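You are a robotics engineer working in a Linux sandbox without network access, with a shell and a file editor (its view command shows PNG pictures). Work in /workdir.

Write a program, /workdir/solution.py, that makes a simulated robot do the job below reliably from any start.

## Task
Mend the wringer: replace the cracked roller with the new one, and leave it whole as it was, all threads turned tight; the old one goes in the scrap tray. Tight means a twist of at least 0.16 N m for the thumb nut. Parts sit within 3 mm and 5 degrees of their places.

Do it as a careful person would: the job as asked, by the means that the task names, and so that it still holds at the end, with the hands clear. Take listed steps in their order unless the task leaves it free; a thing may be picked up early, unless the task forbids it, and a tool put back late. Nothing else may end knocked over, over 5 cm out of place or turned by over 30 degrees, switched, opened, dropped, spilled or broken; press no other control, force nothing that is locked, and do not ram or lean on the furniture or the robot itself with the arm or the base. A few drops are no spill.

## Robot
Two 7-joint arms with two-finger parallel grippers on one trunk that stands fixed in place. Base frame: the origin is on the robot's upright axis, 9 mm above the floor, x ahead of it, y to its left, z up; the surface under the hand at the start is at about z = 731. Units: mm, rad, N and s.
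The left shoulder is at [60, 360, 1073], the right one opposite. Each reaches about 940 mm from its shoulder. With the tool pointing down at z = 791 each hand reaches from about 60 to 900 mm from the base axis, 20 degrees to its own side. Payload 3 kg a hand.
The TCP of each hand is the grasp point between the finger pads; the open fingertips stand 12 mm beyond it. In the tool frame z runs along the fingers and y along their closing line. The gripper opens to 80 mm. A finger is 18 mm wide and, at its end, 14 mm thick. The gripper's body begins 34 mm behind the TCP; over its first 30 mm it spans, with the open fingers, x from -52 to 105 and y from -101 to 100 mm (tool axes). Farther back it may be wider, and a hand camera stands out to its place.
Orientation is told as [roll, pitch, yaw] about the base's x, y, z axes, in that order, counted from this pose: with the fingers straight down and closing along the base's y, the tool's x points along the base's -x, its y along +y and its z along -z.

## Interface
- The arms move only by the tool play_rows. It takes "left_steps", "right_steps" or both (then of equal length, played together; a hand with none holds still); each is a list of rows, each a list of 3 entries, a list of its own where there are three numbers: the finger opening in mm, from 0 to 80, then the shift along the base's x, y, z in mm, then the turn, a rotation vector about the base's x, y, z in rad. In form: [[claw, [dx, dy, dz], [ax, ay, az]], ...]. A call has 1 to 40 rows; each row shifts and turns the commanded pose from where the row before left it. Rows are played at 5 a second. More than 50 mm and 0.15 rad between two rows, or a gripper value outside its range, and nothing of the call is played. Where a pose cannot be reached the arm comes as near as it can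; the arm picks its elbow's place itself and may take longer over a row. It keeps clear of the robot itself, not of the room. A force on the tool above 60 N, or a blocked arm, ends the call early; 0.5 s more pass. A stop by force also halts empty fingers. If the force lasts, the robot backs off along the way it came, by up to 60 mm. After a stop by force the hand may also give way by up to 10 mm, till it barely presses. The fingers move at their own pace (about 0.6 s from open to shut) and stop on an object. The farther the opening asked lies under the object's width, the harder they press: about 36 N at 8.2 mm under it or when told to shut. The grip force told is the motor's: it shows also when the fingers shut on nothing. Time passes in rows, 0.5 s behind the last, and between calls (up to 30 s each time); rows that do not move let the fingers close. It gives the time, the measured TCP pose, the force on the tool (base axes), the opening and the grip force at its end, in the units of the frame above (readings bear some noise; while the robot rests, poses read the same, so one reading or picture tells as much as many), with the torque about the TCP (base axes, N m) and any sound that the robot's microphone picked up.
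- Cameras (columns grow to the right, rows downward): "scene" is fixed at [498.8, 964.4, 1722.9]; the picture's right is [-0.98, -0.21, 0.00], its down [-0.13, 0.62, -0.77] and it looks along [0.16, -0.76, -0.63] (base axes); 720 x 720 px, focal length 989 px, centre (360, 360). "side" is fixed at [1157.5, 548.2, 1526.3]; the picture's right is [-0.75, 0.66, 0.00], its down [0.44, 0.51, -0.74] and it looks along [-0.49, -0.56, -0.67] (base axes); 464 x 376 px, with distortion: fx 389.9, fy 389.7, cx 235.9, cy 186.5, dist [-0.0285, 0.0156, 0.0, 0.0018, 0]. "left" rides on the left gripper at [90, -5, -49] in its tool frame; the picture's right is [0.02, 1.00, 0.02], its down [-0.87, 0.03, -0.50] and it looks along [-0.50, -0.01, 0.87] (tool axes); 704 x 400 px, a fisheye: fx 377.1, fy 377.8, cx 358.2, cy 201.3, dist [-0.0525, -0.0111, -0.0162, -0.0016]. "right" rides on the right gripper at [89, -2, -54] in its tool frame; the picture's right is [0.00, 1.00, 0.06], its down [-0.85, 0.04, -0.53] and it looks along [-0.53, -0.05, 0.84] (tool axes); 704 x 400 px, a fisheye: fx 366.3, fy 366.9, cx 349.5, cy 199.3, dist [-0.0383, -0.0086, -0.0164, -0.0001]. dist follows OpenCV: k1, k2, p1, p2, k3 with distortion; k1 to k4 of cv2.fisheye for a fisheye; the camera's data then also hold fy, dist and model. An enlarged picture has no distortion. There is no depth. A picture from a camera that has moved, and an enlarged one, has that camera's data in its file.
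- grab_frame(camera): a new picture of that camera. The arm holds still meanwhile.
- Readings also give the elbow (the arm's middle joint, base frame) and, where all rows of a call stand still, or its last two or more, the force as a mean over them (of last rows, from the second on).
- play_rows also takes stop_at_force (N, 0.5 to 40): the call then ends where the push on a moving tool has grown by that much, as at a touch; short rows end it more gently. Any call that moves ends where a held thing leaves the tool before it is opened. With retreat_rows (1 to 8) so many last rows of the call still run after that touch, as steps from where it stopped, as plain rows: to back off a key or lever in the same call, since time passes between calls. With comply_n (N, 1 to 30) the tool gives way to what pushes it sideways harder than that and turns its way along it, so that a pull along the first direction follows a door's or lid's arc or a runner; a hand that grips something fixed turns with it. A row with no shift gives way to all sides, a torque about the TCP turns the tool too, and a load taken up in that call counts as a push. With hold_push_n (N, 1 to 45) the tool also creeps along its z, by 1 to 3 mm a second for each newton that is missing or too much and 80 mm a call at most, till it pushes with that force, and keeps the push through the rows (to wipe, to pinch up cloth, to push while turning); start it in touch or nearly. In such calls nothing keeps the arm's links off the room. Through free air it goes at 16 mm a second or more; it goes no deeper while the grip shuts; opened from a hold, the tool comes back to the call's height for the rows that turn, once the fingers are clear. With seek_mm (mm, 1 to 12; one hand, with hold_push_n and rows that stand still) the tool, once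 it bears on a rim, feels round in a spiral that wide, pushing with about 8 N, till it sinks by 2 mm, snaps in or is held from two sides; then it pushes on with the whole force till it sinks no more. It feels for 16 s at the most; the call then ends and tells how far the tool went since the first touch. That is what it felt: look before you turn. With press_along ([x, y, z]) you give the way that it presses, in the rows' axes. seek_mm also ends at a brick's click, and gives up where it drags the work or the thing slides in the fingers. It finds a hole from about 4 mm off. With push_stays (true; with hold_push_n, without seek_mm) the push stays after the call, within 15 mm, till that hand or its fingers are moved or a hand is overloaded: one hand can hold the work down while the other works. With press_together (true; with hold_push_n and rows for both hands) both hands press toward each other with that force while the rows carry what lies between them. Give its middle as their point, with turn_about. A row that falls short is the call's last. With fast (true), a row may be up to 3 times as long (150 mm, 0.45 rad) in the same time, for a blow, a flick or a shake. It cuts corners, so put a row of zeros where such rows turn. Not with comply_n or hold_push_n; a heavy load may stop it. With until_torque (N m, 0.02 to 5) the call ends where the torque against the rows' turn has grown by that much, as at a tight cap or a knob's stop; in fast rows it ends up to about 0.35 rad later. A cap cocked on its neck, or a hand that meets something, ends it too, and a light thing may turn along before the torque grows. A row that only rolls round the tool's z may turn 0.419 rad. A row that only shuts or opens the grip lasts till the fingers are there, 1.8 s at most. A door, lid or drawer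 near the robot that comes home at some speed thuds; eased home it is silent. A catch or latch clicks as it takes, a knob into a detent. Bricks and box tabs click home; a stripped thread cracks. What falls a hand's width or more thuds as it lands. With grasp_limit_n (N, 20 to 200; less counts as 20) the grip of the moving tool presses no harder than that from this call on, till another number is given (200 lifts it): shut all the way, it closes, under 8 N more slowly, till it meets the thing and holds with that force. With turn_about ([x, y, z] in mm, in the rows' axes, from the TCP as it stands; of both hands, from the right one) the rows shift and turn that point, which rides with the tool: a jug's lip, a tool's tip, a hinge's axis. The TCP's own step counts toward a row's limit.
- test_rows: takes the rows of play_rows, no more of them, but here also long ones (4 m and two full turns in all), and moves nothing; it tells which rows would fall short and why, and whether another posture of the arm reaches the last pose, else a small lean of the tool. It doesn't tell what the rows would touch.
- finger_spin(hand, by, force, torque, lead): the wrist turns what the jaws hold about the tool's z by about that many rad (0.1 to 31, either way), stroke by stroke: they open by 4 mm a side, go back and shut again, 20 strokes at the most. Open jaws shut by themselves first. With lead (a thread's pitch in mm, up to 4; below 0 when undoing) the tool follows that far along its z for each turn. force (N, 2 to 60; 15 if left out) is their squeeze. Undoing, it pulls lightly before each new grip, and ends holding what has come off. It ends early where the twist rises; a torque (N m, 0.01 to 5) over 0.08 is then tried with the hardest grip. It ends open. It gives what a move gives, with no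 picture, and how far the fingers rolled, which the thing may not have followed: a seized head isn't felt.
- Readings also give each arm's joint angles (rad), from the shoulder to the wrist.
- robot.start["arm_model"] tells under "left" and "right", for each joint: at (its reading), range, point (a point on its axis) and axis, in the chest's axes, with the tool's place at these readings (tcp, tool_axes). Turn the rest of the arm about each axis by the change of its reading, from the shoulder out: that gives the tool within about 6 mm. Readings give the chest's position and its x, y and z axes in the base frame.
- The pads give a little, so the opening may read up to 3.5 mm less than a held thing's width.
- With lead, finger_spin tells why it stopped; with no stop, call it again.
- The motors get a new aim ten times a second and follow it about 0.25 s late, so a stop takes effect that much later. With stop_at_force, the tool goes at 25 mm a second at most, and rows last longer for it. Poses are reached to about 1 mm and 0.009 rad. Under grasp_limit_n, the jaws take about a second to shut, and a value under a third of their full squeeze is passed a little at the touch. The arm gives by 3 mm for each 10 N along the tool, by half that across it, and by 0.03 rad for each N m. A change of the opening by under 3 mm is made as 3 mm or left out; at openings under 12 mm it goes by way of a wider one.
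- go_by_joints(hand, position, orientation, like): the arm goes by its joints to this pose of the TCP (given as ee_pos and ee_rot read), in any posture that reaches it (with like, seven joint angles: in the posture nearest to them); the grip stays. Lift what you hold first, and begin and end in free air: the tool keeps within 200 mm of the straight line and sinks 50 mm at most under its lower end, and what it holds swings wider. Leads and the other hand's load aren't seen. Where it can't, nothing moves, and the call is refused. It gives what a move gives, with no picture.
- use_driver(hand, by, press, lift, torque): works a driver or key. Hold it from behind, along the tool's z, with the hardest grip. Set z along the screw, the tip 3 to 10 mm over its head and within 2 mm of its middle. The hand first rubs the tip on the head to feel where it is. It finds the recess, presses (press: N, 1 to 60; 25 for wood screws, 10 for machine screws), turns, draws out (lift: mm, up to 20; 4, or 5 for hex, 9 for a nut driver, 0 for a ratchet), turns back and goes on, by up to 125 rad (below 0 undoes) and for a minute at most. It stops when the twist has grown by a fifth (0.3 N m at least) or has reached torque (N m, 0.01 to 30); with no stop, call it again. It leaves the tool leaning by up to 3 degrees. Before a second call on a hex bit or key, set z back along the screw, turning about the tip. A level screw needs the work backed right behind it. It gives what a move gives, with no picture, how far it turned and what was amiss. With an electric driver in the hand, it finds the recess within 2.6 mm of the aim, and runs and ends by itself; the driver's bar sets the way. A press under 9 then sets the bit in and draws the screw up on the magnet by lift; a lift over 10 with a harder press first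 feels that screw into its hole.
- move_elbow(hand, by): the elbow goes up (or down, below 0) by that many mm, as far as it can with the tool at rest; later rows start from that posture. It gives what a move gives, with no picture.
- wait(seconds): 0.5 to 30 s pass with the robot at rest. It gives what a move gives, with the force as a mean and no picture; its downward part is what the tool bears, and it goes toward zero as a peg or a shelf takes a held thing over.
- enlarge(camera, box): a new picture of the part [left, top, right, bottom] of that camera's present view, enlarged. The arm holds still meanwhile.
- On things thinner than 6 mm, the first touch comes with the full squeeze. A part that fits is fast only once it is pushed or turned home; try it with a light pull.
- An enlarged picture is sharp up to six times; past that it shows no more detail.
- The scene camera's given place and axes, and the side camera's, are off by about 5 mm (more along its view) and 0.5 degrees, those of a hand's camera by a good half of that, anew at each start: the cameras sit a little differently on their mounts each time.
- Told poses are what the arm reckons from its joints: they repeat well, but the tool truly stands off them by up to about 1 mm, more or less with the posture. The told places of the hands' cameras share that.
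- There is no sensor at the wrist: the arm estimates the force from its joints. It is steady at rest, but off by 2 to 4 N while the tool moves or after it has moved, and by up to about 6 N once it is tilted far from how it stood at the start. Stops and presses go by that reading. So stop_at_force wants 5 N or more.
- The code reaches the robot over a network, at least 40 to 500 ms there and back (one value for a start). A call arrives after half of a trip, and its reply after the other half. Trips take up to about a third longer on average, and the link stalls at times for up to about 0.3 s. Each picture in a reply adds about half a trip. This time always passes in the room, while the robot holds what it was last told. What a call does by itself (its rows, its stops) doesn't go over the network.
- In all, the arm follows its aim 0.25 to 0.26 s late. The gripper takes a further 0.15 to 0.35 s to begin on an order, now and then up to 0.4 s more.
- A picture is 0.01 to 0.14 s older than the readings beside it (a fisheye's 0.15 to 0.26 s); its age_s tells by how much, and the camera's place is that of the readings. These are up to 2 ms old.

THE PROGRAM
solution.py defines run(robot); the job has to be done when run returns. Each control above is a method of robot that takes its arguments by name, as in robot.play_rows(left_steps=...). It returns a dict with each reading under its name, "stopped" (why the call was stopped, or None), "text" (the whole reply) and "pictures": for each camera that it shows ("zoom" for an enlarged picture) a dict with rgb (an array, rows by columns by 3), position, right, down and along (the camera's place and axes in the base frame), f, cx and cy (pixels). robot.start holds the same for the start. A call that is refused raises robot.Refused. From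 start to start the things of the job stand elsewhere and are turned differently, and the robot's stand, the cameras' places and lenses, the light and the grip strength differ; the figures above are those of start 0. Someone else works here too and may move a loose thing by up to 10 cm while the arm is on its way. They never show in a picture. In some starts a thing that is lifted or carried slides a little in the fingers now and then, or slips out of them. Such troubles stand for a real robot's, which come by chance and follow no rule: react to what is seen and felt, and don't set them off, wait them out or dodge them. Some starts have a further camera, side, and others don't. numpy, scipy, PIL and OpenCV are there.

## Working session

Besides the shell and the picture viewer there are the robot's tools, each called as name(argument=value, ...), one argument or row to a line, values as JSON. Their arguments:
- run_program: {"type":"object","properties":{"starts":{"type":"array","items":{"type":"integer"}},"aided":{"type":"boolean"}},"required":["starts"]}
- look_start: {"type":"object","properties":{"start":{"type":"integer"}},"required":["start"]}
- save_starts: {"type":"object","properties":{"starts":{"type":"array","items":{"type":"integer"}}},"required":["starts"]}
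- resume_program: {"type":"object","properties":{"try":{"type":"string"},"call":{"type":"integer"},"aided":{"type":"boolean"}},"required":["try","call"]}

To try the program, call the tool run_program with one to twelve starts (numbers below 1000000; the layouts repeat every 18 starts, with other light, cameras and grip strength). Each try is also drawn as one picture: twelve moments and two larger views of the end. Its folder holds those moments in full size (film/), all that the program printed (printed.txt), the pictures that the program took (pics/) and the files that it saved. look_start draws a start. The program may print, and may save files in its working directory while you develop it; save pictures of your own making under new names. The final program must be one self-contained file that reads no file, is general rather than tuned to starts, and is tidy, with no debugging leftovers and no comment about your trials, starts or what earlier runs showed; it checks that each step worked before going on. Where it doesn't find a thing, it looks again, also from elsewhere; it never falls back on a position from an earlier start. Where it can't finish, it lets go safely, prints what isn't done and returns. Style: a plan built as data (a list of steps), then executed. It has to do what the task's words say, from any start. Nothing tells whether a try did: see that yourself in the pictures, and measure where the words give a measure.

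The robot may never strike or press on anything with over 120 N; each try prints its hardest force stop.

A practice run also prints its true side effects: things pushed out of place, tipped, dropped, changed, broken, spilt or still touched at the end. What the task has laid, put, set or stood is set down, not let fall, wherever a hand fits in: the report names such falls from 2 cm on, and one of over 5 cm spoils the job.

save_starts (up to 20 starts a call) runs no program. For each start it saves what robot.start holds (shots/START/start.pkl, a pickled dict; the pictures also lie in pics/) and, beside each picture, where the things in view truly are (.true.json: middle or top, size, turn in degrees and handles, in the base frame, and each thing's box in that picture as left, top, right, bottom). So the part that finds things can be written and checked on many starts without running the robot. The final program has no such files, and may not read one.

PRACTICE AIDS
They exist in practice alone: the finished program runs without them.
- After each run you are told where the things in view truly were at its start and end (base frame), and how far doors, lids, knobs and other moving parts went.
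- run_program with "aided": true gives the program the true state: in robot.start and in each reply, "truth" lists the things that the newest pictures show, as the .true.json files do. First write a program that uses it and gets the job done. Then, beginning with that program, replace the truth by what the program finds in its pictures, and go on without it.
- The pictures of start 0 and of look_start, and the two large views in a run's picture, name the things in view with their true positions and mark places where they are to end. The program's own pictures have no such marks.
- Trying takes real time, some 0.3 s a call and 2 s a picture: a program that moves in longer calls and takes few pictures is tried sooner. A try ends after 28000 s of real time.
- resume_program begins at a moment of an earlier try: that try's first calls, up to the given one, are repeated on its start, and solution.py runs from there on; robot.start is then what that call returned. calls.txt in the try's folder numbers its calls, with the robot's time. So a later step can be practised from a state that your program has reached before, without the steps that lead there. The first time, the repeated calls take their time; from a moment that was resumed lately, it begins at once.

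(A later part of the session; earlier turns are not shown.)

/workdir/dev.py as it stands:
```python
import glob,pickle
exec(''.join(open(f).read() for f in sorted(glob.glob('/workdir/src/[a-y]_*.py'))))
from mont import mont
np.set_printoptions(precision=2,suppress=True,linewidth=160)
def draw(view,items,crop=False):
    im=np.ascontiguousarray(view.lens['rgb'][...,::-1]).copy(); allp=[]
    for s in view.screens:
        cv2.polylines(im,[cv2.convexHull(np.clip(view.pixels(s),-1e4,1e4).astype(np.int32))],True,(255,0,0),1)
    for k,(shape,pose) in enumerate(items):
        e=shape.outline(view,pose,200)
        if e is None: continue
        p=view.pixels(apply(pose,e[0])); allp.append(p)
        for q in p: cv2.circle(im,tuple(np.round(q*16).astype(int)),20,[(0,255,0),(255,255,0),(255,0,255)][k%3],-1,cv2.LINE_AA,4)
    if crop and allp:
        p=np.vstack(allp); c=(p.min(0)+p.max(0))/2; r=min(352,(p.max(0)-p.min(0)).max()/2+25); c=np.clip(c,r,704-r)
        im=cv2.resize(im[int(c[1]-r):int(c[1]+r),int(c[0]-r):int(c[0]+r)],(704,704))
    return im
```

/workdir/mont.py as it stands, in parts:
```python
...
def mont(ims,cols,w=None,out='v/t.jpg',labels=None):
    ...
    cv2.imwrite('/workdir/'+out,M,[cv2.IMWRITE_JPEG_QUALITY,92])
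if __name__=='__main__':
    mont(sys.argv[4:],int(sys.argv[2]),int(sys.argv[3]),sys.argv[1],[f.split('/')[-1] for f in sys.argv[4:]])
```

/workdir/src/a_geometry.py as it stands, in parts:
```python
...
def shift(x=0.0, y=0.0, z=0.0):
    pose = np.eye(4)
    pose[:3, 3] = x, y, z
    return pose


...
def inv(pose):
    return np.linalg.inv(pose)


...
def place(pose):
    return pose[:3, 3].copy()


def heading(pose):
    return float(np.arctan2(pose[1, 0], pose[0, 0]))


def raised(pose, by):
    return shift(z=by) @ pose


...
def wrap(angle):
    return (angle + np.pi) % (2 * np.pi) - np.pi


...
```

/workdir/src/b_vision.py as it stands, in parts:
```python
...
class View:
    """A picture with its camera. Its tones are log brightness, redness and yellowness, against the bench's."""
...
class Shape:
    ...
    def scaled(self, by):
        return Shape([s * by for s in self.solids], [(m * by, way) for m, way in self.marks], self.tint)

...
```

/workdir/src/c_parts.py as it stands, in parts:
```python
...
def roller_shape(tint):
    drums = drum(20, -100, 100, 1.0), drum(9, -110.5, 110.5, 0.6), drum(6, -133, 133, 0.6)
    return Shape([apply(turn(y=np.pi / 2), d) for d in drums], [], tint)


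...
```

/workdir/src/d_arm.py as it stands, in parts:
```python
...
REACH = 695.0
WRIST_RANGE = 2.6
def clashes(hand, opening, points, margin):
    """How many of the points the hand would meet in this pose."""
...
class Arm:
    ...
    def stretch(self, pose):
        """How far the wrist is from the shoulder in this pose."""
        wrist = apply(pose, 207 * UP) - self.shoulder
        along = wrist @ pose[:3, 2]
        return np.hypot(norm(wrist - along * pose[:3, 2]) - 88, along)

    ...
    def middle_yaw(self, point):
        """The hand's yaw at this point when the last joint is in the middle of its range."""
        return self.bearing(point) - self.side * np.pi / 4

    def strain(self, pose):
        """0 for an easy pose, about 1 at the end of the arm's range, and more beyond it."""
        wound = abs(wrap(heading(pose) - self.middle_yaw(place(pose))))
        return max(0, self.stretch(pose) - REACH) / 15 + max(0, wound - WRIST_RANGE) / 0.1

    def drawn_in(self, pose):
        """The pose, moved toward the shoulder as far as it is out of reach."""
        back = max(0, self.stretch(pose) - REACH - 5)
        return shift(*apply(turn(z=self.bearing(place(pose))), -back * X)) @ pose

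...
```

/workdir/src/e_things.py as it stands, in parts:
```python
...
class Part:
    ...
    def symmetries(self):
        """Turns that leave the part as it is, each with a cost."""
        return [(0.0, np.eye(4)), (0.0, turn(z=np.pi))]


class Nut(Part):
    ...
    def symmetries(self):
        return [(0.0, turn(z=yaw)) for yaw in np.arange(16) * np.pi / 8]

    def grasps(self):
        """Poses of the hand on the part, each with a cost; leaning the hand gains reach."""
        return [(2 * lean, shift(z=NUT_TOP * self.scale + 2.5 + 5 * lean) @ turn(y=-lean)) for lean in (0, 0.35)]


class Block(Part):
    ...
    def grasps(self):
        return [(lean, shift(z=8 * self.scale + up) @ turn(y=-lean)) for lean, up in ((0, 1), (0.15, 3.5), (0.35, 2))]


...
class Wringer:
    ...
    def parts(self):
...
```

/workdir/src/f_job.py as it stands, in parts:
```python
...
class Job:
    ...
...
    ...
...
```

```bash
        return np.concatenate(out + [[(nuts[nut, 2] + NUT_TOP * scale - top) / 0.15] for nut, top in touches])

    start = np.r_[place(rough.at(STUD_X, NUT_Z)), place(rough.at(-STUD_X, NUT_Z)), np.zeros(12)]
    best = least_squares(misses, start, x_scale="jac")
    nuts, scale, errors = unpack(best.x)
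    if np.abs(best.fun).max() > 8 or not 0.8 < scale < 1.15:
        raise Trouble("the measures of the nuts do not agree")
    along = nuts[0] - nuts[1]
    return Wringer(shift(*nuts.mean(0)) @ shift(z=-NUT_Z * scale) @ turn(z=np.arctan2(along[1], along[0])), scale), errors


E
cat > src/f_job.py <<'E'
# ---------------------------------------------------------------- the job

SURE = 0.35


class Job:
    def __init__(self, robot):
        self.robot = robot
        self.arms = [Arm(robot, name) for name in HANDS]
        self.arm = self.arms[0]
        self.wringer = self.vacant = None
        self.parts = {}
        self.load = self.held = self.held_at_first = None

    # ------------------------------------------------------------ getting about

    def safe_level(self):
        hang = self.load.foot - self.held[2, 3] if self.load else 0
        return self.wringer.top + 22 + max(hang, 20)

    def use(self, arm):
        """Make this the working arm; the other one gets out of its way."""
        for other in self.arms:
            if other is not arm:
                self.send_home(other)
        self.arm = arm
        return arm

    def send_home(self, arm):
        if norm(place(arm.aim) - place(arm.home)) > 20:
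            arm.travel(arm.home, self.safe_level() + 40)

    def go(self, target):
        self.arm.travel(target, self.safe_level())

    def overlook(self, point, distance):
        """Bring a hand's camera to look at the point from high up."""
        arm = self.use(min(self.arms, key=lambda a: norm(point - a.shoulder) - 100 * (a is self.arm)))
        facing = turn(z=arm.bearing(point))
        arm.opening = 80
        self.go(arm.drawn_in(shift(*(point - apply(facing @ arm.mount, distance * UP))) @ facing))
        return arm

    def obstacles(self, but):
        others = [part.shape.bulk(part.pose) for part in self.parts.values()
                  if part is not but and part.pose is not None and not part.seated]
        return np.vstack([self.wringer.bulk, *others])

    # ------------------------------------------------------------ finding things

    def find_wringer(self, _, attempt):
        if attempt:
            for arm in self.arms:
                arm.move(arm.home @ shift(z=120) @ turn(z=0.4 * (attempt - 2) * arm.side) @ turn(y=-0.2))
            views = [arm.glance() for arm in self.arms]
            views.append(View(self.robot.grab_frame(camera="scene")["pictures"]["scene"]))
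        else:
            views = [View(picture) for picture in self.robot.start["pictures"].values()]
        score, pose = spot_wringer(views)
        if score < 0.3:
            raise Trouble("the wringer is not to be seen")
        self.adopt(Wringer(pose, ROUGH_SCALE))
        cast = self.arm.look(apply(pose, cloud([-350, 0, 0], [350, 200, 0], 50))).cast
        sights, touches = [], []
        for number, hand in enumerate(HANDS):
            nut = self.parts[f"{hand} nut"]
            nut.arm.cast = cast
            sights += [(number, self.arms.index(nut.arm), *sight) for sight in self.sight_nut(nut)]
            touches.append((number, self.touch_nut(nut)))
        wringer, errors = gauge(sights, touches, self.wringer)
        for arm, error in zip(self.arms, errors):
            arm.correction, arm.cast = error, cast
        self.adopt(wringer)

    def adopt(self, wringer):
        """Take the wringer to stand so, and choose for each seat the hand and the grasp that reach it best."""
        self.wringer, self.parts = wringer, wringer.parts()
        for part in self.parts.values():
            if part.seated:
                options = [(arm, *turned, *grasp) for arm in self.arms
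                           for turned in part.symmetries() for grasp in part.grasps()]
                part.arm, _, turned, _, part.grasp = min(options, key=lambda o: self.seat_cost(part, *o))
                part.seat = part.pose = part.seat @ turned
        self.parts["new roller"].pose, self.parts["new roller"].seated = None, False

    def seat_cost(self, part, arm, turn_cost, turned, grasp_cost, grasp):
        hand = part.seat @ turned @ grasp
        wound = abs(wrap(heading(hand) - arm.middle_yaw(place(hand))))
        return (turn_cost + grasp_cost + arm.strain(raised(hand, 30)) + arm.stretch(hand) / 2000 + wound / 10
                + clashes(hand, 0, self.wringer.studs, 0.5))

    def sight_nut(self, nut):
        """Look at the nut from four sides. Gives each camera's told pose and the nut's place in its axes."""
        arm = self.use(nut.arm)
        arm.opening = 70
        low, high = self.sweep(nut)
        middle = (low + high) / 2
        sights = []
        for yaw, stand, span in ((middle, [45, 0, 95], 32), (low, [5, 0, 50], 12), (high, [5, 0, 50], 12),
                                 (middle, [5, 0, 36], 10)):
            facing = turn(z=yaw) @ shift(*-place(nut.grasp)) @ nut.grasp
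            self.go(arm.drawn_in(shift(*place(nut.pose)) @ facing @ shift(*stand)))
            view = arm.look(nut.shape.bulk(nut.pose, 0.7 * span))
            pose, sure = fit(view, nut.shape, nut.pose, freedoms([X, Y, UP]), [span, span, min(span, 20)])
            if sure < SURE:
                raise Trouble(f"the {nut.name} is not to be seen")
            nut.pose = pose
            sights.append((view.told, place(inv(view.pose) @ pose)))
        nut.pose = shift(*np.mean([apply(*sight) for sight in sights[1:]], 0))
        return sights

    def touch_nut(self, nut):
        """The height of the nut's top, felt with the fingertips astride the stud."""
        arm = nut.arm
        facing = turn(z=np.mean(self.sweep(nut))) @ shift(*-place(nut.grasp)) @ nut.grasp
        tip = np.array([-9 * np.sign(nut.grasp[2, 0]), 0, -FINGERTIP])
        touching = shift(*place(nut.pose)) @ shift(z=NUT_TOP) @ facing @ shift(*-tip)
        arm.jaws(15)
        arm.move(raised(touching, 14))
        if not arm.feel(raised(touching, -14), force=6, pace=1.5):
            raise Trouble(f"the {nut.name} is not to be felt")
        top = apply(arm.pose, tip)[2]
        arm.move(raised(touching, 30))
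        return top

    def survey_bench(self, _, attempt):
        """Map the bare bench, and find the tray and the new roller."""
        maps = []
        for x, name in ((-330, "tray"), (330, "new roller")):
            view = self.overlook(apply(self.wringer.pose, [x, 60, 0]), 420 + 30 * attempt).glance()
            maps.append(np.nan_to_num(view.from_above(is_bench, self.wringer.bench)))
            if not self.spot(self.parts[name], view):
                self.find(self.parts[name])
        self.vacant = np.max(maps, 0) > 0.5

    def find(self, part):
        """Look for the part where it was last, then all over the bench."""
        points = [] if part.pose is None else [place(at_height(part.pose, self.wringer.bench))]
        points += list(apply(self.wringer.pose, [[0, 110, 0], [-330, 40, 0], [330, 40, 0], [-250, -150, 0],
                                                 [250, -150, 0], [-560, 40, 0], [560, 40, 0]]))
        for point in points:
            if self.spot(part, self.overlook(point, 370).glance()):
                return
        raise Trouble(f"the {part.name} is not to be found")

    def spot(self, part, view):
        """Enlarge the places in the view that look like the part, and fit it there."""
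        length, width, height = part.shape.solids[0].max(0) - part.shape.solids[0].min(0)
        for score, pose in likely_places([view], [(part.shape.tint, self.wringer.bench + height / 2, length, width)], 3):
            pose = at_height(pose, self.wringer.bench + part.foot)
            if score < 0.2 or any(other is not part and other.pose is not None and type(other) is type(part)
                                  and norm(place(other.pose) - place(pose)) < 25 for other in self.parts.values()):
                continue
            close = self.arm.look(part.shape.bulk(pose, 18))
            pose, sure = self.fit_lying(close, part, pose, 16)
            if sure > SURE:
                part.pose, part.seated = pose, False
                return True
        return False

    def fit_lying(self, view, part, pose, span):
        """Fit a part that lies on the bench; a roller may lie higher and aslant, as on its cradle."""
        if part.round:
            return fit(view, part.shape, pose, LEVEL[:2], [span, span])
        pose, sure = fit(view, part.shape, pose, LEVEL, [span, span, min(0.8, span / part.shape.high[0])])
        if isinstance(part, Roller):
            pose, sure = fit(view, part.shape, pose, freedoms([X, Y, UP], [UP, pose[:3, 1]]), [8, 8, 10, 0.03, 0.08])
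        return pose, sure

    # ------------------------------------------------------------ picking up and setting down

    def close_on(self, part, pose, grasp):
        """Come down on the part from above and grip it."""
        arm, target = self.arm, pose @ grasp
        arm.opening = part.width + 20
        arm.move(raised(target, FINGERTIP + part.shape.high[2] - grasp[2, 3] + 10))
        if arm.feel(target, force=9) and arm.pose[2, 3] > target[2, 3] + 4:
            raise Trouble(f"the fingers met something over the {part.name}")
        arm.jaws(0, grasp_limit_n=200)
        if not -4.5 < arm.width - part.width < 2.5:
            raise Trouble(f"the fingers did not close on the {part.name}")
        self.take(part, pose)

    def take(self, part, pose):
        self.arm.load_width = self.arm.width
        self.load, self.held = part, inv(self.arm.pose) @ pose
        self.held_at_first = self.check_grip()

    def check_grip(self):
        """See how the load sits in the fingers: they centre it, but it can slide and swing between them."""
        arm, part = self.arm, self.load
        arm.pause()
        arm.check_load()
        pose = arm.pose @ self.held
        view = arm.look(part.shape.bulk(pose, 4))
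        x, y, z = pose[:3, :3].T
        if part.end:
            pose, sure = fit(view, part.shape, pose, freedoms([y, z], [y, z]), [1.5, 9, 0.25, 0.01])
        else:
            pose, sure = fit(view, part.shape, pose, freedoms([x, y, z], [y]), [8, 1, 8, 0.3])
        seen = inv(arm.pose) @ pose if sure > SURE else self.held
        self.held = shift(seen[0, 3], 0, seen[2, 3]) @ turn(y=np.arctan2(-seen[2, 0], seen[0, 0]))
        return self.held

    def lift(self, by):
        if self.arm.feel(raised(self.arm.aim, by), force=20):
            raise Trouble(f"the {self.load.name} is caught")

    def let_go(self):
        arm, part = self.arm, self.load
        part.pose, self.load = arm.pose @ self.held, None
        arm.jaws(part.width + 14)
        arm.move(raised(arm.aim, 45), pace=25)

    def best_grasp(self, part, arms, grasps):
        """The cheapest way to grip a loose part: cost, arm, the part's pose as that hand sees it, and grasp."""
        obstacles = self.obstacles(part)
        options = []
        for arm, (turn_cost, turned), (cost, grasp) in itertools.product(arms, part.symmetries(), grasps):
            hand = part.pose @ turned @ grasp
            cost += (turn_cost + arm.strain(hand) + clashes(hand, part.width + 20, obstacles, 3) / 5
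                     + abs(wrap(heading(hand) - arm.middle_yaw(place(hand)))) / 10)
            options.append((cost, arm, part.pose @ turned, grasp))
        return min(options, key=lambda option: option[0])

    def fetch(self, part):
        """Pick the loose part up with the hand that serves its seat; the other hand passes it if need be."""
        for _ in range(5):
            cost, arm, pose, grasp = self.best_grasp(part, [part.arm], [(0.0, part.grasp)])
            other = self.best_grasp(part, self.arms, part.grasps())
            passing = other[0] < cost - 1
            if passing:
                _, arm, pose, grasp = other
            self.use(arm).opening = 70
            self.go(raised(pose @ shift(x=min(0, 55 - part.end * part.scale)) @ grasp, 50))
            pose, sure = self.fit_lying(arm.look(part.shape.bulk(pose, 12)), part, pose, 10)
            if sure < SURE:
                self.find(part)
                continue
            part.pose = pose
            self.close_on(part, pose, grasp)
            self.lift(20)
            if not passing:
                return
            self.put_aside()
        raise Trouble(f"the {part.name} cannot be picked up")

    def free_place(self):
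        """The nearest bare place on the bench where the load can stand and the hand has room."""
        arm, part, frame = self.arm, self.load, self.wringer.pose
        local = apply(inv(frame), FLOOR_PLAN)
        known = self.obstacles(part)
        bare = self.vacant & (local[..., 1] > -70)
        bare[tuple(np.clip(np.round((known - FLOOR_PLAN[0, 0])[:, :2] / CELL), 0, np.array(bare.shape) - 1).astype(int).T)] = False
        room = CELL * cv2.distanceTransform(bare.astype(np.uint8), cv2.DIST_L2, 5)
        clutter = ~self.vacant & (np.abs(local[..., 0]) < 800) & (np.abs(local[..., 1]) < 220)
        clutter[::2] = clutter[:, ::2] = False
        obstacles = np.vstack([known, FLOOR_PLAN[clutter] + (self.wringer.bench + 10) * UP])
        allowed = (room > 48) & (np.abs(local[..., 0]) < 560) & (local[..., 1] < 175)
        for name in ("tray", "new roller"):
            if self.parts[name] is not part and not self.parts[name].seated:
                allowed &= norm((FLOOR_PLAN - place(self.parts[name].pose))[..., :2]) > 125
        allowed[::2] = allowed[:, ::2] = False
        points = FLOOR_PLAN[allowed]
        costs = norm((points - place(part.seat))[:, :2]) - 2 * np.minimum(room[allowed], 70)
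        spins = np.array([0, -1, 1, -2, 2]) * np.pi / (16 if part.end else 4)
        spine = np.linspace(-1, 1, 13)[:, None] * X * part.shape.high[0]
        for index in np.argsort((costs[:, None] + 40 * np.abs(spins)).ravel()):
            point, spin = points[index // len(spins)], spins[index % len(spins)]
            yaw = arm.bearing(point) if part.round else heading(arm.pose)
            pose = shift(*point[:2], self.wringer.bench + part.foot) @ turn(z=yaw + spin)
            hand = pose @ inv(self.held)
            cells = (apply(pose, spine) - FLOOR_PLAN[0, 0])[None, :, 1::-1] / CELL
            if (sample(room, cells).min() > 34 and arm.strain(hand) == 0 and part.arm.stretch(at_height(pose, hand[2, 3])) < REACH - 20
                    and not clashes(hand, 50, obstacles, 8 if part.end else 2.5)):
                return pose
        raise Trouble(f"there is no room on the bench for the {part.name}")

    def set_down(self, pose, start=10):
        """Stand the load in this pose. Gives how much higher than that it came to bear."""
        self.go(raised(pose @ inv(self.held), start + 25))
        if not self.arm.lower(pose @ inv(self.check_grip()), start):
            raise Trouble(f"nothing bears the {self.load.name}")
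        return (self.arm.pose @ self.held)[2, 3] - pose[2, 3]

    def put_aside(self):
        self.set_down(self.free_place())
        self.let_go()

    # ------------------------------------------------------------ the nuts

    def sweep(self, nut):
        """The yaws between which the hand turns the nut; a leaning hand reaches only part of the way round."""
        if nut.grasp[2, 0] > 0.01:
            return nut.arm.bearing(place(nut.seat)) + np.array([-1.05, 1.05])
        return nut.arm.middle_yaw(place(nut.seat)) + np.array([-2.095, 2.095])

    def on_nut(self, nut, yaw, turns):
        """The hand's pose on the nut when that is so many turns from tight."""
        rise = np.clip(turns, 0, THREAD_TURNS) * THREAD_PITCH * nut.scale
        return shift(*place(nut.seat)) @ shift(z=rise) @ turn(z=yaw) @ nut.grasp

    def swing(self, nut, start, end, turns):
        """Swing the hand round the nut from one yaw to another. Gives the turns from tight at the end."""
        count = int(abs(end - start) / (0.31 if nut.grasp[2, 0] > 0.01 else 0.42)) + 1
        after = turns + (end - start) / (2 * np.pi) * (nut.arm.opening == 0)
        poses = [self.on_nut(nut, *values) for values in np.linspace([start, turns], [end, after], count + 1)]
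        nut.arm.play([nut.arm.aim] + poses[1:], fast=True)
        return after

    def stroke(self, nut, start, end, turns, first):
        """Swing back with open fingers, grip the nut and turn it."""
        arm = nut.arm
        if not first:
            arm.opening = nut.width + 11
            self.swing(nut, end, start, turns)
            if not arm.in_step():
                arm.move(self.on_nut(nut, start, turns))
        arm.opening = 0
        turns = self.swing(nut, start, end, turns)
        if abs(arm.width - nut.width) > 4:
            raise Trouble(f"the {nut.name} is not between the fingers")
        return turns

    def reach_nut(self, nut, yaw, turns):
        arm = self.use(nut.arm)
        arm.opening = nut.width + 14
        self.go(raised(self.on_nut(nut, yaw, turns), 25))
        if arm.feel(self.on_nut(nut, yaw, turns), force=9):
            raise Trouble(f"the fingers met something beside the {nut.name}")

    def unscrew(self, nut):
        """Turn the nut till it follows a light pull."""
        arm = nut.arm
        low, high = self.sweep(nut)
        self.reach_nut(nut, low, 0)
        turns = 0.0
        while turns < 2 * THREAD_TURNS:
            turns = self.stroke(nut, low, high, turns, turns == 0)
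            if turns > THREAD_TURNS - 0.2:
                before, aim = arm.pose, arm.aim
                arm.play([at_height(aim, before[2, 3] + 4)] * 2)
                if arm.pose[2, 3] > before[2, 3] + 2:
                    nut.seat = shift(*place(nut.seat)) @ turn(z=high)
                    return self.take(nut, arm.pose @ inv(nut.grasp))
                arm.play([aim])
        raise Trouble(f"the {nut.name} does not come off")

    def run_down(self, nut, attempt):
        """Start the nut on its stud and turn it till it is nearly home."""
        arm = nut.arm
        low, high = self.sweep(nut)
        self.insert(nut, attempt, THREAD_TURNS * THREAD_PITCH * nut.scale)
        self.load, nut.pose, nut.seated = None, nut.seat, True
        arm.jaws(nut.width + 11)
        arm.move(self.on_nut(nut, high, THREAD_TURNS - 0.5))
        turns = THREAD_TURNS - 0.5
        while turns > 0.3:
            turns = self.stroke(nut, high, low, turns, turns == THREAD_TURNS - 0.5)
        arm.jaws(nut.width + 14)
        arm.move(raised(arm.aim, 30))

    def tighten(self, nut, _):
        """Turn the nut till the pads ride over its corners, and measure the twist that this takes."""
        arm = nut.arm
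        low, high = self.sweep(nut)
        self.reach_nut(nut, high, 0.5)
        for count in range(int(4 * 2 * np.pi / (high - low))):
            self.stroke(nut, high, low + 0.55, 0.5, count == 0)
            readings = []
            for yaw in np.linspace(low + 0.55, low, 9)[1:]:
                arm.play([self.on_nut(nut, yaw, 0)])
                readings.append((arm.twist, arm.width))
            arm.jaws(nut.width + 11)
            twists, widths = np.transpose(readings)
            print("TW", twists, arm.twist, widths)
            if twists.max() - arm.twist > 0.22 and np.ptp(widths) > 0.35:
                arm.move(raised(arm.aim, 30))
                return
        raise Trouble(f"the {nut.name} does not get tight")

    # ------------------------------------------------------------ the steps

    def take_out(self, part):
        if not part.seated:
            return self.fetch(part)
        if isinstance(part, Nut):
            self.unscrew(part)
        else:
            self.use(part.arm).opening = part.width + 20
            self.go(raised(part.seat @ part.grasp, 50))
            self.close_on(part, part.seat, part.grasp)
            part.seat = self.arm.pose @ self.held
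        part.seated = False
        self.lift(part.entry + 12)

    def remove(self, part, _):
        self.take_out(part)
        self.put_aside()

    def scrap(self, part, attempt):
        tray = self.parts["tray"]
        if attempt:
            self.find(tray)
        self.take_out(part)
        poses = [(cost, raised(tray.pose, TRAY_WALL * tray.scale + part.foot) @ turned) for cost, turned in part.symmetries()]
        _, pose = min(poses, key=lambda p: p[0] + self.arm.strain(p[1] @ inv(self.held))
                      + abs(wrap(heading(p[1]) - heading(self.arm.pose))) / 10)
        if abs(self.set_down(pose, TRAY_HEIGHT + 8)) > 6:
            raise Trouble("the roller did not come down on the tray's floor")
        self.let_go()
        self.find(tray)
        if (np.abs(place(inv(tray.pose) @ part.pose))[:2] > [45, 35]).any():
            raise Trouble("the roller is not in the tray")

    def insert(self, part, attempt, rise=0.0):
        """Fetch the part and lower it into its seat; where it is blocked, try a little to either side."""
        self.fetch(part)
        arm = self.arm
        start = part.entry * part.scale + 4 - rise
        self.go(raised(part.seat @ inv(self.held), rise + start + 14))
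        sideways = [[0, 0], [1, 0], [-1, 0]] + [[[0, 1], [0, -1]], [[2, 0], [-2, 0]]][attempt % 2]
        for offset in part.play * np.array(sideways):
            slide = gap(self.held_at_first, self.check_grip())
            if norm(slide[:3]) > 6 or norm(slide[3:]) > 0.12:
                raise Trouble(f"the {part.name} has slid in the fingers")
            goal = part.seat @ shift(*offset, rise)
            arm.lower(goal @ inv(self.held), start)
            miss = gap(goal, arm.pose @ self.check_grip())
            print("INS", part.name, offset, miss.round(3))
            if abs(miss[2]) < 2.8 and norm(miss[3:]) < 0.06:
                return
            arm.move(at_height(arm.aim, (goal @ inv(self.held))[2, 3] + start + 14), pace=12)
        raise Trouble(f"the {part.name} does not go into its seat")

    def install(self, part, attempt):
        self.insert(part, attempt)
        self.let_go()
        part.seated = True

    def recover(self):
        """After trouble: set down what is held and free the hand."""
        arm = self.arm
        if self.load and arm.load_width:
            arm.feel(raised(arm.aim, 50), force=20)
            self.put_aside()
        elif self.wringer:
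            if self.load:
                self.load.pose, self.load = arm.pose @ self.held, None
            arm.jaws(min(80, arm.width + 14))
            arm.feel(arm.drawn_in(raised(arm.aim, 40)), force=20)

    def stand_clear(self, *_):
        for arm in sorted(self.arms, key=lambda a: a is not self.arm):
            self.send_home(arm)


PLAN = [
    (Job.find_wringer, None),
    (Job.survey_bench, None),
    (Job.remove, "left nut"),
    (Job.remove, "right nut"),
    (Job.remove, "bar"),
    (Job.remove, "right block"),
    (Job.remove, "left block"),
    (Job.scrap, "old roller"),
    (Job.install, "new roller"),
    (Job.install, "left block"),
    (Job.install, "right block"),
    (Job.install, "bar"),
    (Job.run_down, "right nut"),
    (Job.run_down, "left nut"),
    (Job.tighten, "left nut"),
    (Job.tighten, "right nut"),
    (Job.stand_clear, None),
]
ATTEMPTS = 3


def title(step):
    action, name = step
    return f"{action.__name__.replace('_', ' ')} {name or ''}".strip()


def carry_out(job, step):
    """Try the step till it has worked. Tells whether it has."""
    action, name = step
    for attempt in range(ATTEMPTS):
        try:
            if attempt:
                job.recover()
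            action(job, job.parts.get(name), attempt)
            return True
        except (Trouble, job.robot.Refused) as trouble:
            print(f"{title(step)}: {trouble}")
    return False


def run(robot):
    job = Job(robot)
    for number, step in enumerate(PLAN):
        if not carry_out(job, step):
            print("Not done:", ", ".join(map(title, PLAN[number:])))
            return
    print("The wringer is mended.")
E
cat > src/z_dev.py <<'E'


# ================= development only
import pickle as _pk, time as _tm, sys as _sys, traceback as _tb
np.set_printoptions(precision=2, suppress=True, linewidth=200)
_log = open("dev.txt", "w"); _n = [0]; _S = {}
def _L(*a):
    _print(*a, file=_log, flush=True)
_print = print
def print(*a):
    _L("PRINT", *a)
    if not str(a[0]).isupper(): _print(*a)
_fit = fit
def fit(view, shape, pose, ways, spans):
    t = _tm.process_time(); p, q = _fit(view, shape, pose, ways, spans); _n[0] += 1
    name = next((k for k, v in _S["job"].parts.items() if v.shape is shape), "?"); who = _sys._getframe(1).f_code.co_name
    g = gap(np.eye(4), inv(pose) @ p); tr = ""
    key = {"nut": "thumb nut", "block": "bearing block", "bar": "pressure bar", "old roller": "cracked roller", "new roller": "new roller"}.get(name.replace("left ", "").replace("right ", ""))
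    c = apply(p, (shape.low + shape.high) / 2); T = [t_ for t_ in _S.get("truth") or [] if t_["name"] == key]
    if T:
        b = min(T, key=lambda t_: norm(np.array(t_["centre"]) - c)); tr = f"err {c - b['centre']} tilt {b.get('tilt')} yaw {b.get('yaw')}/{np.degrees(heading(p)):.0f}"
    _L(f"FIT {_n[0]} {who} {name} q={q:.2f} d={g[:3]} {np.degrees(g[3:])} at {place(p)} {tr} {_tm.process_time() - t:.1f}s")
    lens = dict(view.lens); lens["rgb"] = cv2.imencode(".jpg", lens["rgb"], [cv2.IMWRITE_JPEG_QUALITY, 96])[1]
    _pk.dump(dict(lens=lens, corr=inv(view.told) @ view.pose, screens=view.screens, cast=view.cast, name=name, who=who, scale=_S["job"].wringer.scale, pose=pose, ways=ways, spans=spans, p=p, q=q, truth=T, hand=_S["job"].arm.pose), open(f"fit{_n[0]:03d}.pkl", "wb"))
    return p, q
class _R:
    def __init__(s, r): s.r = r; s.start = r.start; s.Refused = r.Refused; s.n = 0
    def __getattr__(s, name):
        def call(**k):
            r = getattr(s.r, name)(**k); s.n += 1
            if name in ("enlarge", "grab_frame"): _S["truth"] = r.get("truth")
            if "time" in r: _S["t"] = r["time"]
            if name == "play_rows":
                h = "left" if "left_steps" in k else "right"
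                extra = [l for l in r["text"].split("\n") if not l.startswith(("left_", "right_", "chest", "time", "right joints", "left joints"))]
                _L(f" c{s.n} t{r['time']} {h[0]} {len(k[h + '_steps'])} {_sys._getframe(2).f_code.co_name}", r[h + "_ee_pos"], r[h + "_ee_rot"], "F", r[h + "_contact_force"], "Tz", r[h + "_torque"][2], "w", r[h + "_grip_width"], r[h + "_finger_force"], *[e[:110] for e in extra])
            return r
        return call
_Job_init = Job.__init__
def _init(self, robot): _S["job"] = self; _Job_init(self, robot)
Job.__init__ = _init
_carry = carry_out
def carry_out(job, step):
    _L("STEP", title(step), "call", job.robot.n, "t", _S.get("t")); ok = _carry(job, step)
    if step[0] is Job.find_wringer and ok:
        _L("W", place(job.wringer.pose), np.degrees(heading(job.wringer.pose)), "k %.4f" % job.wringer.scale, *[gap(np.eye(4), a.correction) * [1, 1, 1, 57, 57, 57] for a in job.arms])
        for p in job.parts.values():
            if p.arm: _L("  ", p.name, p.arm.name, p.arm.angles(p.seat @ p.grasp), "%.0f" % p.arm.stretch(p.seat @ p.grasp))
    if step[0] is Job.survey_bench and ok: cv2.imwrite("vacant.png", job.vacant.astype(np.uint8) * 255)
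    return ok and title(step) != _STOP
_run = run
def run(robot):
    try: _run(_R(robot))
    except Exception: _L(_tb.format_exc()); _print(_tb.format_exc()[-600:])
    _L("END", _S.get("t"))
E
cat > build.py <<'E'
import glob,sys
src=''.join(open(f).read() for f in sorted(glob.glob('/workdir/src/[a-y]_*.py')))
if len(sys.argv)>1 and sys.argv[1]=='dev':
    src+=open('/workdir/src/z_dev.py').read()+'_STOP = %r\n'%(sys.argv[2] if len(sys.argv)>2 else None)
    if len(sys.argv)>3: src+=open(sys.argv[3]).read()
open('/workdir/solution.py','w').write(src); compile(src,'solution.py','exec'); print(len(src.split('\n')),'lines')
E
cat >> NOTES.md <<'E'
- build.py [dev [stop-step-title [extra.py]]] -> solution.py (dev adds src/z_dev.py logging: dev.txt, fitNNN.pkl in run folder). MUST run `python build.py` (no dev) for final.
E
cat > t7.py <<'E'
from dev import *
from truth import truth
class R: Refused=ValueError
for s in range(18):
    R.start=pickle.load(open(f'shots/{s}/start.pkl','rb')); T=truth(s)
    b=T['pressure bar'][0]; k=b['size'][0]/340; W=shift(*b['centre'])@shift(z=-177*k)@turn(z=np.radians(b['yaw']+180))
    j=Job(R); j.adopt(Wringer(W,k))
    print(s,*['%s %s r%.1f p%.2f y%.1f %.0f|'%(p.name[:1]+p.name.split()[-1][:2],p.arm.name[0].upper(),*p.arm.angles(p.seat@p.grasp)[3:],p.arm.stretch(p.seat@p.grasp)) for p in j.parts.values() if p.arm])
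E
python t7.py; python build.py dev
```

```text
0 bba R r0.0 p0.00 y1.5 666| oro R r0.0 p0.08 y1.5 672| nro R r0.0 p0.08 y1.5 672| lnu L r0.0 p-0.35 y-1.3 687| lbl R r-0.0 p-0.35 y1.5 683| rnu R r0.0 p0.00 y1.1 624| rbl R r0.0 p0.00 y1.5 629|
1 bba R r0.0 p-0.08 y1.6 689| oro R r-0.1 p0.08 y1.6 676| nro R r-0.1 p0.08 y1.6 676| lnu L r0.0 p0.00 y-1.2 677| lbl L r0.0 p0.00 y-1.6 685| rnu R r0.0 p0.00 y1.2 651| rbl R r0.0 p0.00 y1.6 656|
2 bba R r0.0 p0.00 y1.6 688| oro R r0.0 p0.08 y1.6 694| nro R r0.0 p0.08 y1.6 694| lnu L r0.0 p0.00 y-1.2 702| lbl L r0.0 p-0.15 y-1.6 700| rnu R r0.0 p0.00 y1.2 649| rbl R r0.0 p0.00 y1.6 654|
3 bba R r0.0 p0.00 y1.6 690| oro R r0.0 p0.08 y1.6 696| nro R r0.0 p0.08 y1.6 696| lnu L r0.0 p0.00 y-1.2 689| lbl L r0.0 p-0.15 y-1.6 687| rnu R r0.0 p0.00 y1.2 650| rbl R r0.0 p0.00 y1.6 655|
4 bba R r0.0 p0.00 y1.6 686| oro R r0.0 p0.08 y1.6 690| nro R r0.0 p0.08 y1.6 690| lnu L r0.0 p0.00 y-1.2 686| lbl L r0.0 p0.00 y-1.6 694| rnu R r0.0 p0.00 y1.2 642| rbl R r0.0 p0.00 y1.6 647|
5 bba R r0.0 p0.00 y1.6 681| oro R r0.0 p0.08 y1.6 686| nro R r0.0 p0.08 y1.6 686| lnu L r0.0 p0.00 y-1.2 680| lbl L r0.0 p0.00 y-1.6 690| rnu R r0.0 p0.00 y1.2 640| rbl R r0.0 p0.00 y1.6 645|
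6 bba R r-0.0 p-0.08 y1.5 693| oro R r-0.1 p0.08 y1.5 685| nro R r-0.1 p0.08 y1.5 685| lnu L r0.0 p0.00 y-1.3 682| lbl L r0.0 p0.00 y-1.7 688| rnu R r0.0 p0.00 y1.1 642| rbl R r0.0 p0.00 y1.5 651|
7 bba L r0.0 p-0.15 y-1.5 693| oro L r0.1 p0.08 y-1.5 693| nro L r0.1 p0.08 y-1.5 693| lnu L r0.0 p0.00 y-1.1 647| lbl L r0.0 p0.00 y-1.5 656| rnu R r0.0 p0.00 y1.2 674| rbl R r0.0 p0.00 y1.6 680|
8 bba R r0.0 p0.00 y1.5 665| oro R r0.0 p0.08 y1.5 669| nro R r0.0 p0.08 y1.5 669| lnu L r0.0 p-0.35 y-1.3 687| lbl R r-0.0 p-0.35 y1.5 683| rnu R r0.0 p0.00 y1.1 623| rbl R r0.0 p0.00 y1.5 627|
9 bba R r0.0 p0.00 y1.4 638| oro R r0.0 p0.08 y1.4 643| nro R r0.0 p0.08 y1.4 643| lnu L r-0.0 p-0.35 y-1.3 673| lbl R r0.0 p0.00 y1.4 691| rnu R r0.0 p0.00 y1.1 595| rbl R r0.0 p0.00 y1.4 600|
10 bba L r0.0 p0.00 y-1.4 693| oro L r0.1 p0.08 y-1.4 678| nro L r0.1 p0.08 y-1.4 678| lnu L r0.0 p0.00 y-1.1 632| lbl L r0.0 p0.00 y-1.4 641| rnu R r0.0 p0.00 y1.3 696| rbl R r0.0 p-0.15 y1.7 694|
11 bba R r0.0 p0.00 y1.5 664| oro R r-0.0 p0.08 y1.5 670| nro R r-0.0 p0.08 y1.5 670| lnu L r0.0 p-0.35 y-1.2 657| lbl R r0.0 p-0.35 y1.5 681| rnu R r0.0 p0.00 y1.1 621| rbl R r0.0 p0.00 y1.5 626|
12 bba L r0.0 p-0.08 y-1.5 691| oro L r0.3 p0.08 y-1.4 684| nro L r0.3 p0.08 y-1.4 684| lnu L r0.0 p0.00 y-1.1 657| lbl L r0.0 p0.00 y-1.5 666| rnu R r0.0 p0.00 y1.3 695| rbl R r0.0 p-0.15 y1.7 693|
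13 bba L r0.0 p0.00 y-0.9 500| oro L r0.0 p0.08 y-0.9 507| nro L r0.0 p0.08 y-0.9 507| lnu L r0.0 p0.00 y-0.5 447| lbl L r0.0 p0.00 y-0.9 453| rnu L r0.0 p0.00 y-0.9 583| rbl L r0.0 p0.00 y-0.9 561|
14 bba R r0.0 p-0.15 y1.6 693| oro R r-0.3 p0.08 y1.6 676| nro R r-0.3 p0.08 y1.6 676| lnu L r0.0 p0.00 y-1.1 674| lbl L r0.0 p0.00 y-1.5 683| rnu R r0.0 p0.00 y1.2 674| rbl R r0.0 p0.00 y1.6 679|
15 bba R r0.0 p0.00 y1.5 661| oro R r-0.0 p0.08 y1.5 664| nro R r-0.0 p0.08 y1.5 664| lnu L r0.0 p-0.35 y-1.2 667| lbl R r0.0 p-0.15 y1.5 694| rnu R r0.0 p0.00 y0.7 621| rbl R r0.0 p0.00 y1.5 625|
16 bba L r0.0 p-0.15 y-1.5 692| oro L r0.3 p0.08 y-1.4 682| nro L r0.3 p0.08 y-1.4 682| lnu L r0.0 p0.00 y-1.1 656| lbl L r0.0 p0.00 y-1.5 665| rnu R r0.0 p0.00 y1.3 692| rbl R r0.0 p-0.15 y1.7 689|
17 bba L r0.0 p-0.15 y-1.5 691| oro L r0.1 p0.08 y-1.5 691| nro L r0.1 p0.08 y-1.5 691| lnu L r0.0 p0.00 y-1.1 647| lbl L r0.0 p0.00 y-1.5 656| rnu R r0.0 p0.00 y1.3 687| rbl R r0.0 p0.00 y1.7 693|
1297 lines
```

```bash
cd /workdir && python - <<'E'
s=open('src/f_job.py').read()
i=s.index('    def adopt('); j=s.index('    def sight_nut(')
s=s[:i]+'''    def adopt(self, wringer):
        self.wringer, self.parts = wringer, wringer.parts()
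        self.parts["new roller"].pose, self.parts["new roller"].seated = None, False
        for part in self.parts.values():
            if part.seated:
                self.assign(part, part.seat)

    def assign(self, part, elsewhere):
        """Choose the hand and the grasp for the part's seat. That hand should also reach the other pose."""
        options = []
        for arm, (turn_cost, turned), (cost, grasp) in itertools.product(self.arms, part.symmetries(), part.grasps()):
            hand = part.seat @ turned @ grasp
            cost += (turn_cost + arm.effort(raised(hand, 30)) + clashes(hand, 0, self.wringer.studs, 0.5)
                     + (elsewhere is not part.seat and arm.stretch(shift(*place(elsewhere))) > REACH + 5))
            options.append((cost, arm, part.seat @ turned, grasp))
        _, part.arm, part.seat, part.grasp = min(options, key=lambda option: option[0])

'''+s[j:]
s=s.replace('''        self.vacant = np.max(maps, 0) > 0.5
''','''        self.vacant = np.max(maps, 0) > 0.5
        self.assign(self.parts["old roller"], self.parts["tray"].pose)
        self.assign(self.parts["new roller"], self.parts["new roller"].pose)
''')
s=s.replace('''            cost += (turn_cost + arm.strain(hand) + clashes(hand, part.width + 20, obstacles, 3) / 5
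                     + abs(wrap(heading(hand) - arm.middle_yaw(place(hand)))) / 10)
''','''            cost += turn_cost + arm.effort(hand) + clashes(hand, part.width + 20, obstacles, 3) / 5
''')
s=s.replace('''key=lambda p: p[0] + self.arm.strain(p[1] @ inv(self.held))
                      + abs(wrap(heading(p[1]) - heading(self.arm.pose))) / 10)''','''key=lambda p: p[0] + self.arm.effort(p[1] @ inv(self.held)))''')
open('src/f_job.py','w').write(s)
s=open('src/d_arm.py').read()
i=s.index('    def strain('); j=s.index('    def drawn_in(')
s=s[:i]+'''    def wound(self, pose):
        return abs(wrap(heading(pose) - self.middle_yaw(place(pose))))

    def strain(self, pose):
        """0 for an easy pose, about 1 at the end of the arm's range, and more beyond it."""
        return max(0, self.stretch(pose) - REACH) / 15 + max(0, self.wound(pose) - WRIST_RANGE) / 0.2

    def effort(self, pose):
        return self.strain(pose) + self.stretch(pose) / 2000 + self.wound(pose) / 10

'''+s[j:]
open('src/d_arm.py','w').write(s)
E
cat > show.py <<'E'
from dev import *
import sys,os
SH={'nut':nut_shape,'block':block_shape,'bar':bar_shape,'tray':tray_shape,'old roller':lambda:roller_shape(is_light_wood),'new roller':lambda:roller_shape(is_white)}
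def load(f):
    d=pickle.load(open(f,'rb')); d['lens']['rgb']=cv2.imdecode(d['lens']['rgb'],1)
    d['view']=View(d['lens'],d['corr'],d['screens'],d['cast']); d['shape']=SH[d['name'].replace('left ','').replace('right ','')]().scaled(d['scale']); return d
def path(a):
    r,n=a.split(':'); return [glob.glob('/workdir/runs/%03d_*'%int(r))[0]+'/fit%03d.pkl'%int(k) for k in n.split(',')]
if __name__=='__main__':
    fs=[f for a in sys.argv[3:] for f in path(a)]; D=[load(f) for f in fs]
    mont([draw(d['view'],[(d['shape'],d['p'])]) for d in D],int(sys.argv[1]),int(sys.argv[2]),'v/a.jpg',['%s:%s %s %.2f'%(f.split('/')[3][:3],f[-7:-4],d['who'],d['q']) for f,d in zip(fs,D)])
E
python build.py dev "survey bench"
```

```text
1302 lines
```

run_program(
  starts=[0,2,12,13],
  aided=true,
)

```text
start 0: the program ran to its end; ended at 222 s after 137 calls; force stops 0; side effects: none; picture: runs/010_start0/film.png
truly, at the start (base frame, mm): new roller middle [792.0, 205.0, 749.0], turned -101.0 degrees; bearing block middle [792.0, -29.0, 867.0], turned -96.0 degrees; bearing block middle [769.0, -252.0, 867.0], turned -96.0 degrees; pressure bar middle [780.0, -141.0, 897.0], turned -96.0 degrees; thumb nut middle [795.0, 1.0, 910.0], turned -96.0 degrees; thumb nut middle [765.0, -282.0, 910.0], turned -96.0 degrees; cracked roller middle [780.0, -141.0, 839.0], turned -96.0 degrees; scrap tray top [601.0, -423.0, 735.0], turned -106.0 degrees; scrap tray middle [601.0, -423.0, 745.0], turned -106.0 degrees; wringer crank middle [779.0, -158.0, 805.0], turned to -0.0 degrees (shut 0.0, open 360.0)
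truly, at the end (base frame, mm): new roller middle [792.0, 205.0, 749.0], turned -101.0 degrees; bearing block middle [792.0, -29.0, 867.0], turned -96.0 degrees; bearing block middle [769.0, -252.0, 867.0], turned -96.0 degrees; pressure bar middle [780.0, -141.0, 897.0], turned -96.0 degrees; thumb nut middle [795.0, 1.0, 910.0], turned -96.0 degrees; thumb nut middle [765.0, -282.0, 910.0], turned -96.0 degrees; cracked roller middle [780.0, -141.0, 839.0], turned -96.0 degrees; scrap tray top [601.0, -423.0, 735.0], turned -106.0 degrees; wringer crank middle [779.0, -158.0, 805.0], turned to -0.0 degrees (shut 0.0, open 360.0); hand wringer leaflet middle [1007.0, -292.0, 855.0], turned -118.0 degrees; scrap tray middle [601.0, -423.0, 745.0], turned -106.0 degrees
truly, parts that move: wringer crank turns from 0 (shut) to 360 (open) degrees: -0 at the start, -0 to -0 on the way, -0 at the end
find wringer: the measures of the nuts do not agree
find wringer: the right nut is not to be seen
find wringer: the right nut is not to be seen
Not done: find wringer, survey bench, remove left nut, remove right nut, remove bar, remove right block, remove left block, scrap old roller, install new roller, install left block, install right block, install bar, run down right nut, run down left nut, tighten left nut, tighten right nut, stand clear

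start 2: the program ran to its end; ended at 96 s after 50 calls; force stops 0; side effects: none; picture: runs/010_start2/film.png
truly, at the start (base frame, mm): new roller middle [662.0, 266.0, 749.0], turned -59.0 degrees; bearing block middle [787.0, 26.0, 865.0], turned -91.0 degrees; bearing block middle [783.0, -197.0, 865.0], turned -91.0 degrees; pressure bar middle [785.0, -85.0, 894.0], turned -91.0 degrees; thumb nut middle [788.0, 56.0, 908.0], turned -91.0 degrees; thumb nut middle [782.0, -226.0, 908.0], turned -91.0 degrees; cracked roller middle [785.0, -85.0, 837.0], turned -91.0 degrees; scrap tray top [636.0, -361.0, 734.0], turned -99.0 degrees; scrap tray middle [636.0, -361.0, 744.0], turned -99.0 degrees
truly, at the end (base frame, mm): new roller middle [662.0, 266.0, 749.0], turned -59.0 degrees; bearing block middle [787.0, 26.0, 865.0], turned -91.0 degrees; bearing block middle [783.0, -197.0, 865.0], turned -91.0 degrees; pressure bar middle [785.0, -85.0, 894.0], turned -91.0 degrees; thumb nut middle [788.0, 56.0, 908.0], turned -91.0 degrees; thumb nut middle [782.0, -226.0, 908.0], turned -91.0 degrees; cracked roller middle [785.0, -85.0, 837.0], turned -91.0 degrees; scrap tray top [636.0, -361.0, 734.0], turned -99.0 degrees; roller cradle middle [729.0, 304.0, 736.0], turned -40.0 degrees; scrap tray middle [636.0, -361.0, 744.0], turned -99.0 degrees
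truly, parts that move: wringer crank turns from 0 (shut) to 360 (open) degrees: -0 at the start, -0 to -0 on the way, -0 at the end
Not done: survey bench, remove left nut, remove right nut, remove bar, remove right block, remove left block, scrap old roller, install new roller, install left block, install right block, install bar, run down right nut, run down left nut, tighten left nut, tighten right nut, stand clear

start 12: the program ran to its end; ended at 106 s after 58 calls; force stops 0; side effects: none; picture: runs/010_start12/film.png
truly, at the start (base frame, mm): new roller middle [734.0, 388.0, 761.0], turned -109.0 degrees; bearing block middle [777.0, 130.0, 876.0], turned -84.0 degrees; bearing block middle [802.0, -96.0, 876.0], turned -84.0 degrees; pressure bar middle [789.0, 17.0, 906.0], turned -84.0 degrees; thumb nut middle [773.0, 160.0, 920.0], turned -84.0 degrees; thumb nut middle [805.0, -126.0, 920.0], turned -84.0 degrees; cracked roller middle [789.0, 17.0, 848.0], turned -84.0 degrees; scrap tray top [677.0, -268.0, 742.0], turned -91.0 degrees; scrap tray middle [677.0, -268.0, 753.0], turned -91.0 degrees; wringer crank middle [791.0, -1.0, 813.0], turned to -0.0 degrees (shut 0.0, open 360.0)
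truly, at the end (base frame, mm): new roller middle [734.0, 388.0, 761.0], turned -109.0 degrees; bearing block middle [777.0, 130.0, 876.0], turned -84.0 degrees; bearing block middle [802.0, -96.0, 876.0], turned -84.0 degrees; pressure bar middle [789.0, 17.0, 906.0], turned -84.0 degrees; thumb nut middle [773.0, 160.0, 920.0], turned -84.0 degrees; thumb nut middle [805.0, -126.0, 920.0], turned -84.0 degrees; cracked roller middle [789.0, 17.0, 848.0], turned -84.0 degrees; scrap tray top [677.0, -268.0, 742.0], turned -91.0 degrees; roller cradle middle [749.0, 448.0, 744.0], turned -151.0 degrees
truly, parts that move: wringer crank turns from 0 (shut) to 360 (open) degrees: -0 at the start, -0 to -0 on the way, -0 at the end
Not done: survey bench, remove left nut, remove right nut, remove bar, remove right block, remove left block, scrap old roller, install new roller, install left block, install right block, install bar, run down right nut, run down left nut, tighten left nut, tighten right nut, stand clear

start 13: the program ran to its end; ended at 75 s after 44 calls; force stops 0; side effects: none; picture: runs/010_start13/film.png
truly, at the start (base frame, mm): new roller middle [304.0, 559.0, 768.0], turned -54.0 degrees; bearing block middle [563.0, 557.0, 878.0], turned -49.0 degrees; bearing block middle [708.0, 389.0, 878.0], turned -49.0 degrees; pressure bar middle [635.0, 473.0, 907.0], turned -49.0 degrees; thumb nut middle [544.0, 580.0, 921.0], turned -49.0 degrees; thumb nut middle [727.0, 366.0, 921.0], turned -49.0 degrees; cracked roller middle [635.0, 473.0, 850.0], turned -49.0 degrees; scrap tray top [707.0, 176.0, 747.0], turned -49.0 degrees; scrap tray middle [707.0, 176.0, 757.0], turned -49.0 degrees; roller cradle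 middle [304.0, 559.0, 750.0], turned -54.0 degrees
truly, at the end (base frame, mm): new roller middle [304.0, 559.0, 768.0], turned -54.0 degrees; bearing block middle [563.0, 557.0, 878.0], turned -49.0 degrees; bearing block middle [708.0, 389.0, 878.0], turned -49.0 degrees; pressure bar middle [635.0, 473.0, 907.0], turned -49.0 degrees; thumb nut middle [544.0, 580.0, 921.0], turned -49.0 degrees; thumb nut middle [727.0, 366.0, 921.0], turned -49.0 degrees; cracked roller middle [635.0, 473.0, 850.0], turned -49.0 degrees; scrap tray top [707.0, 176.0, 747.0], turned -49.0 degrees; roller cradle middle [304.0, 559.0, 750.0], turned -54.0 degrees
truly, parts that move: wringer crank turns from 0 (shut) to 360 (open) degrees: -0 at the start, -0 to -0 on the way, -0 at the end
Not done: survey bench, remove left nut, remove right nut, remove bar, remove right block, remove left block, scrap old roller, install new roller, install left block, install right block, install bar, run down right nut, run down left nut, tighten left nut, tighten right nut, stand clear
```

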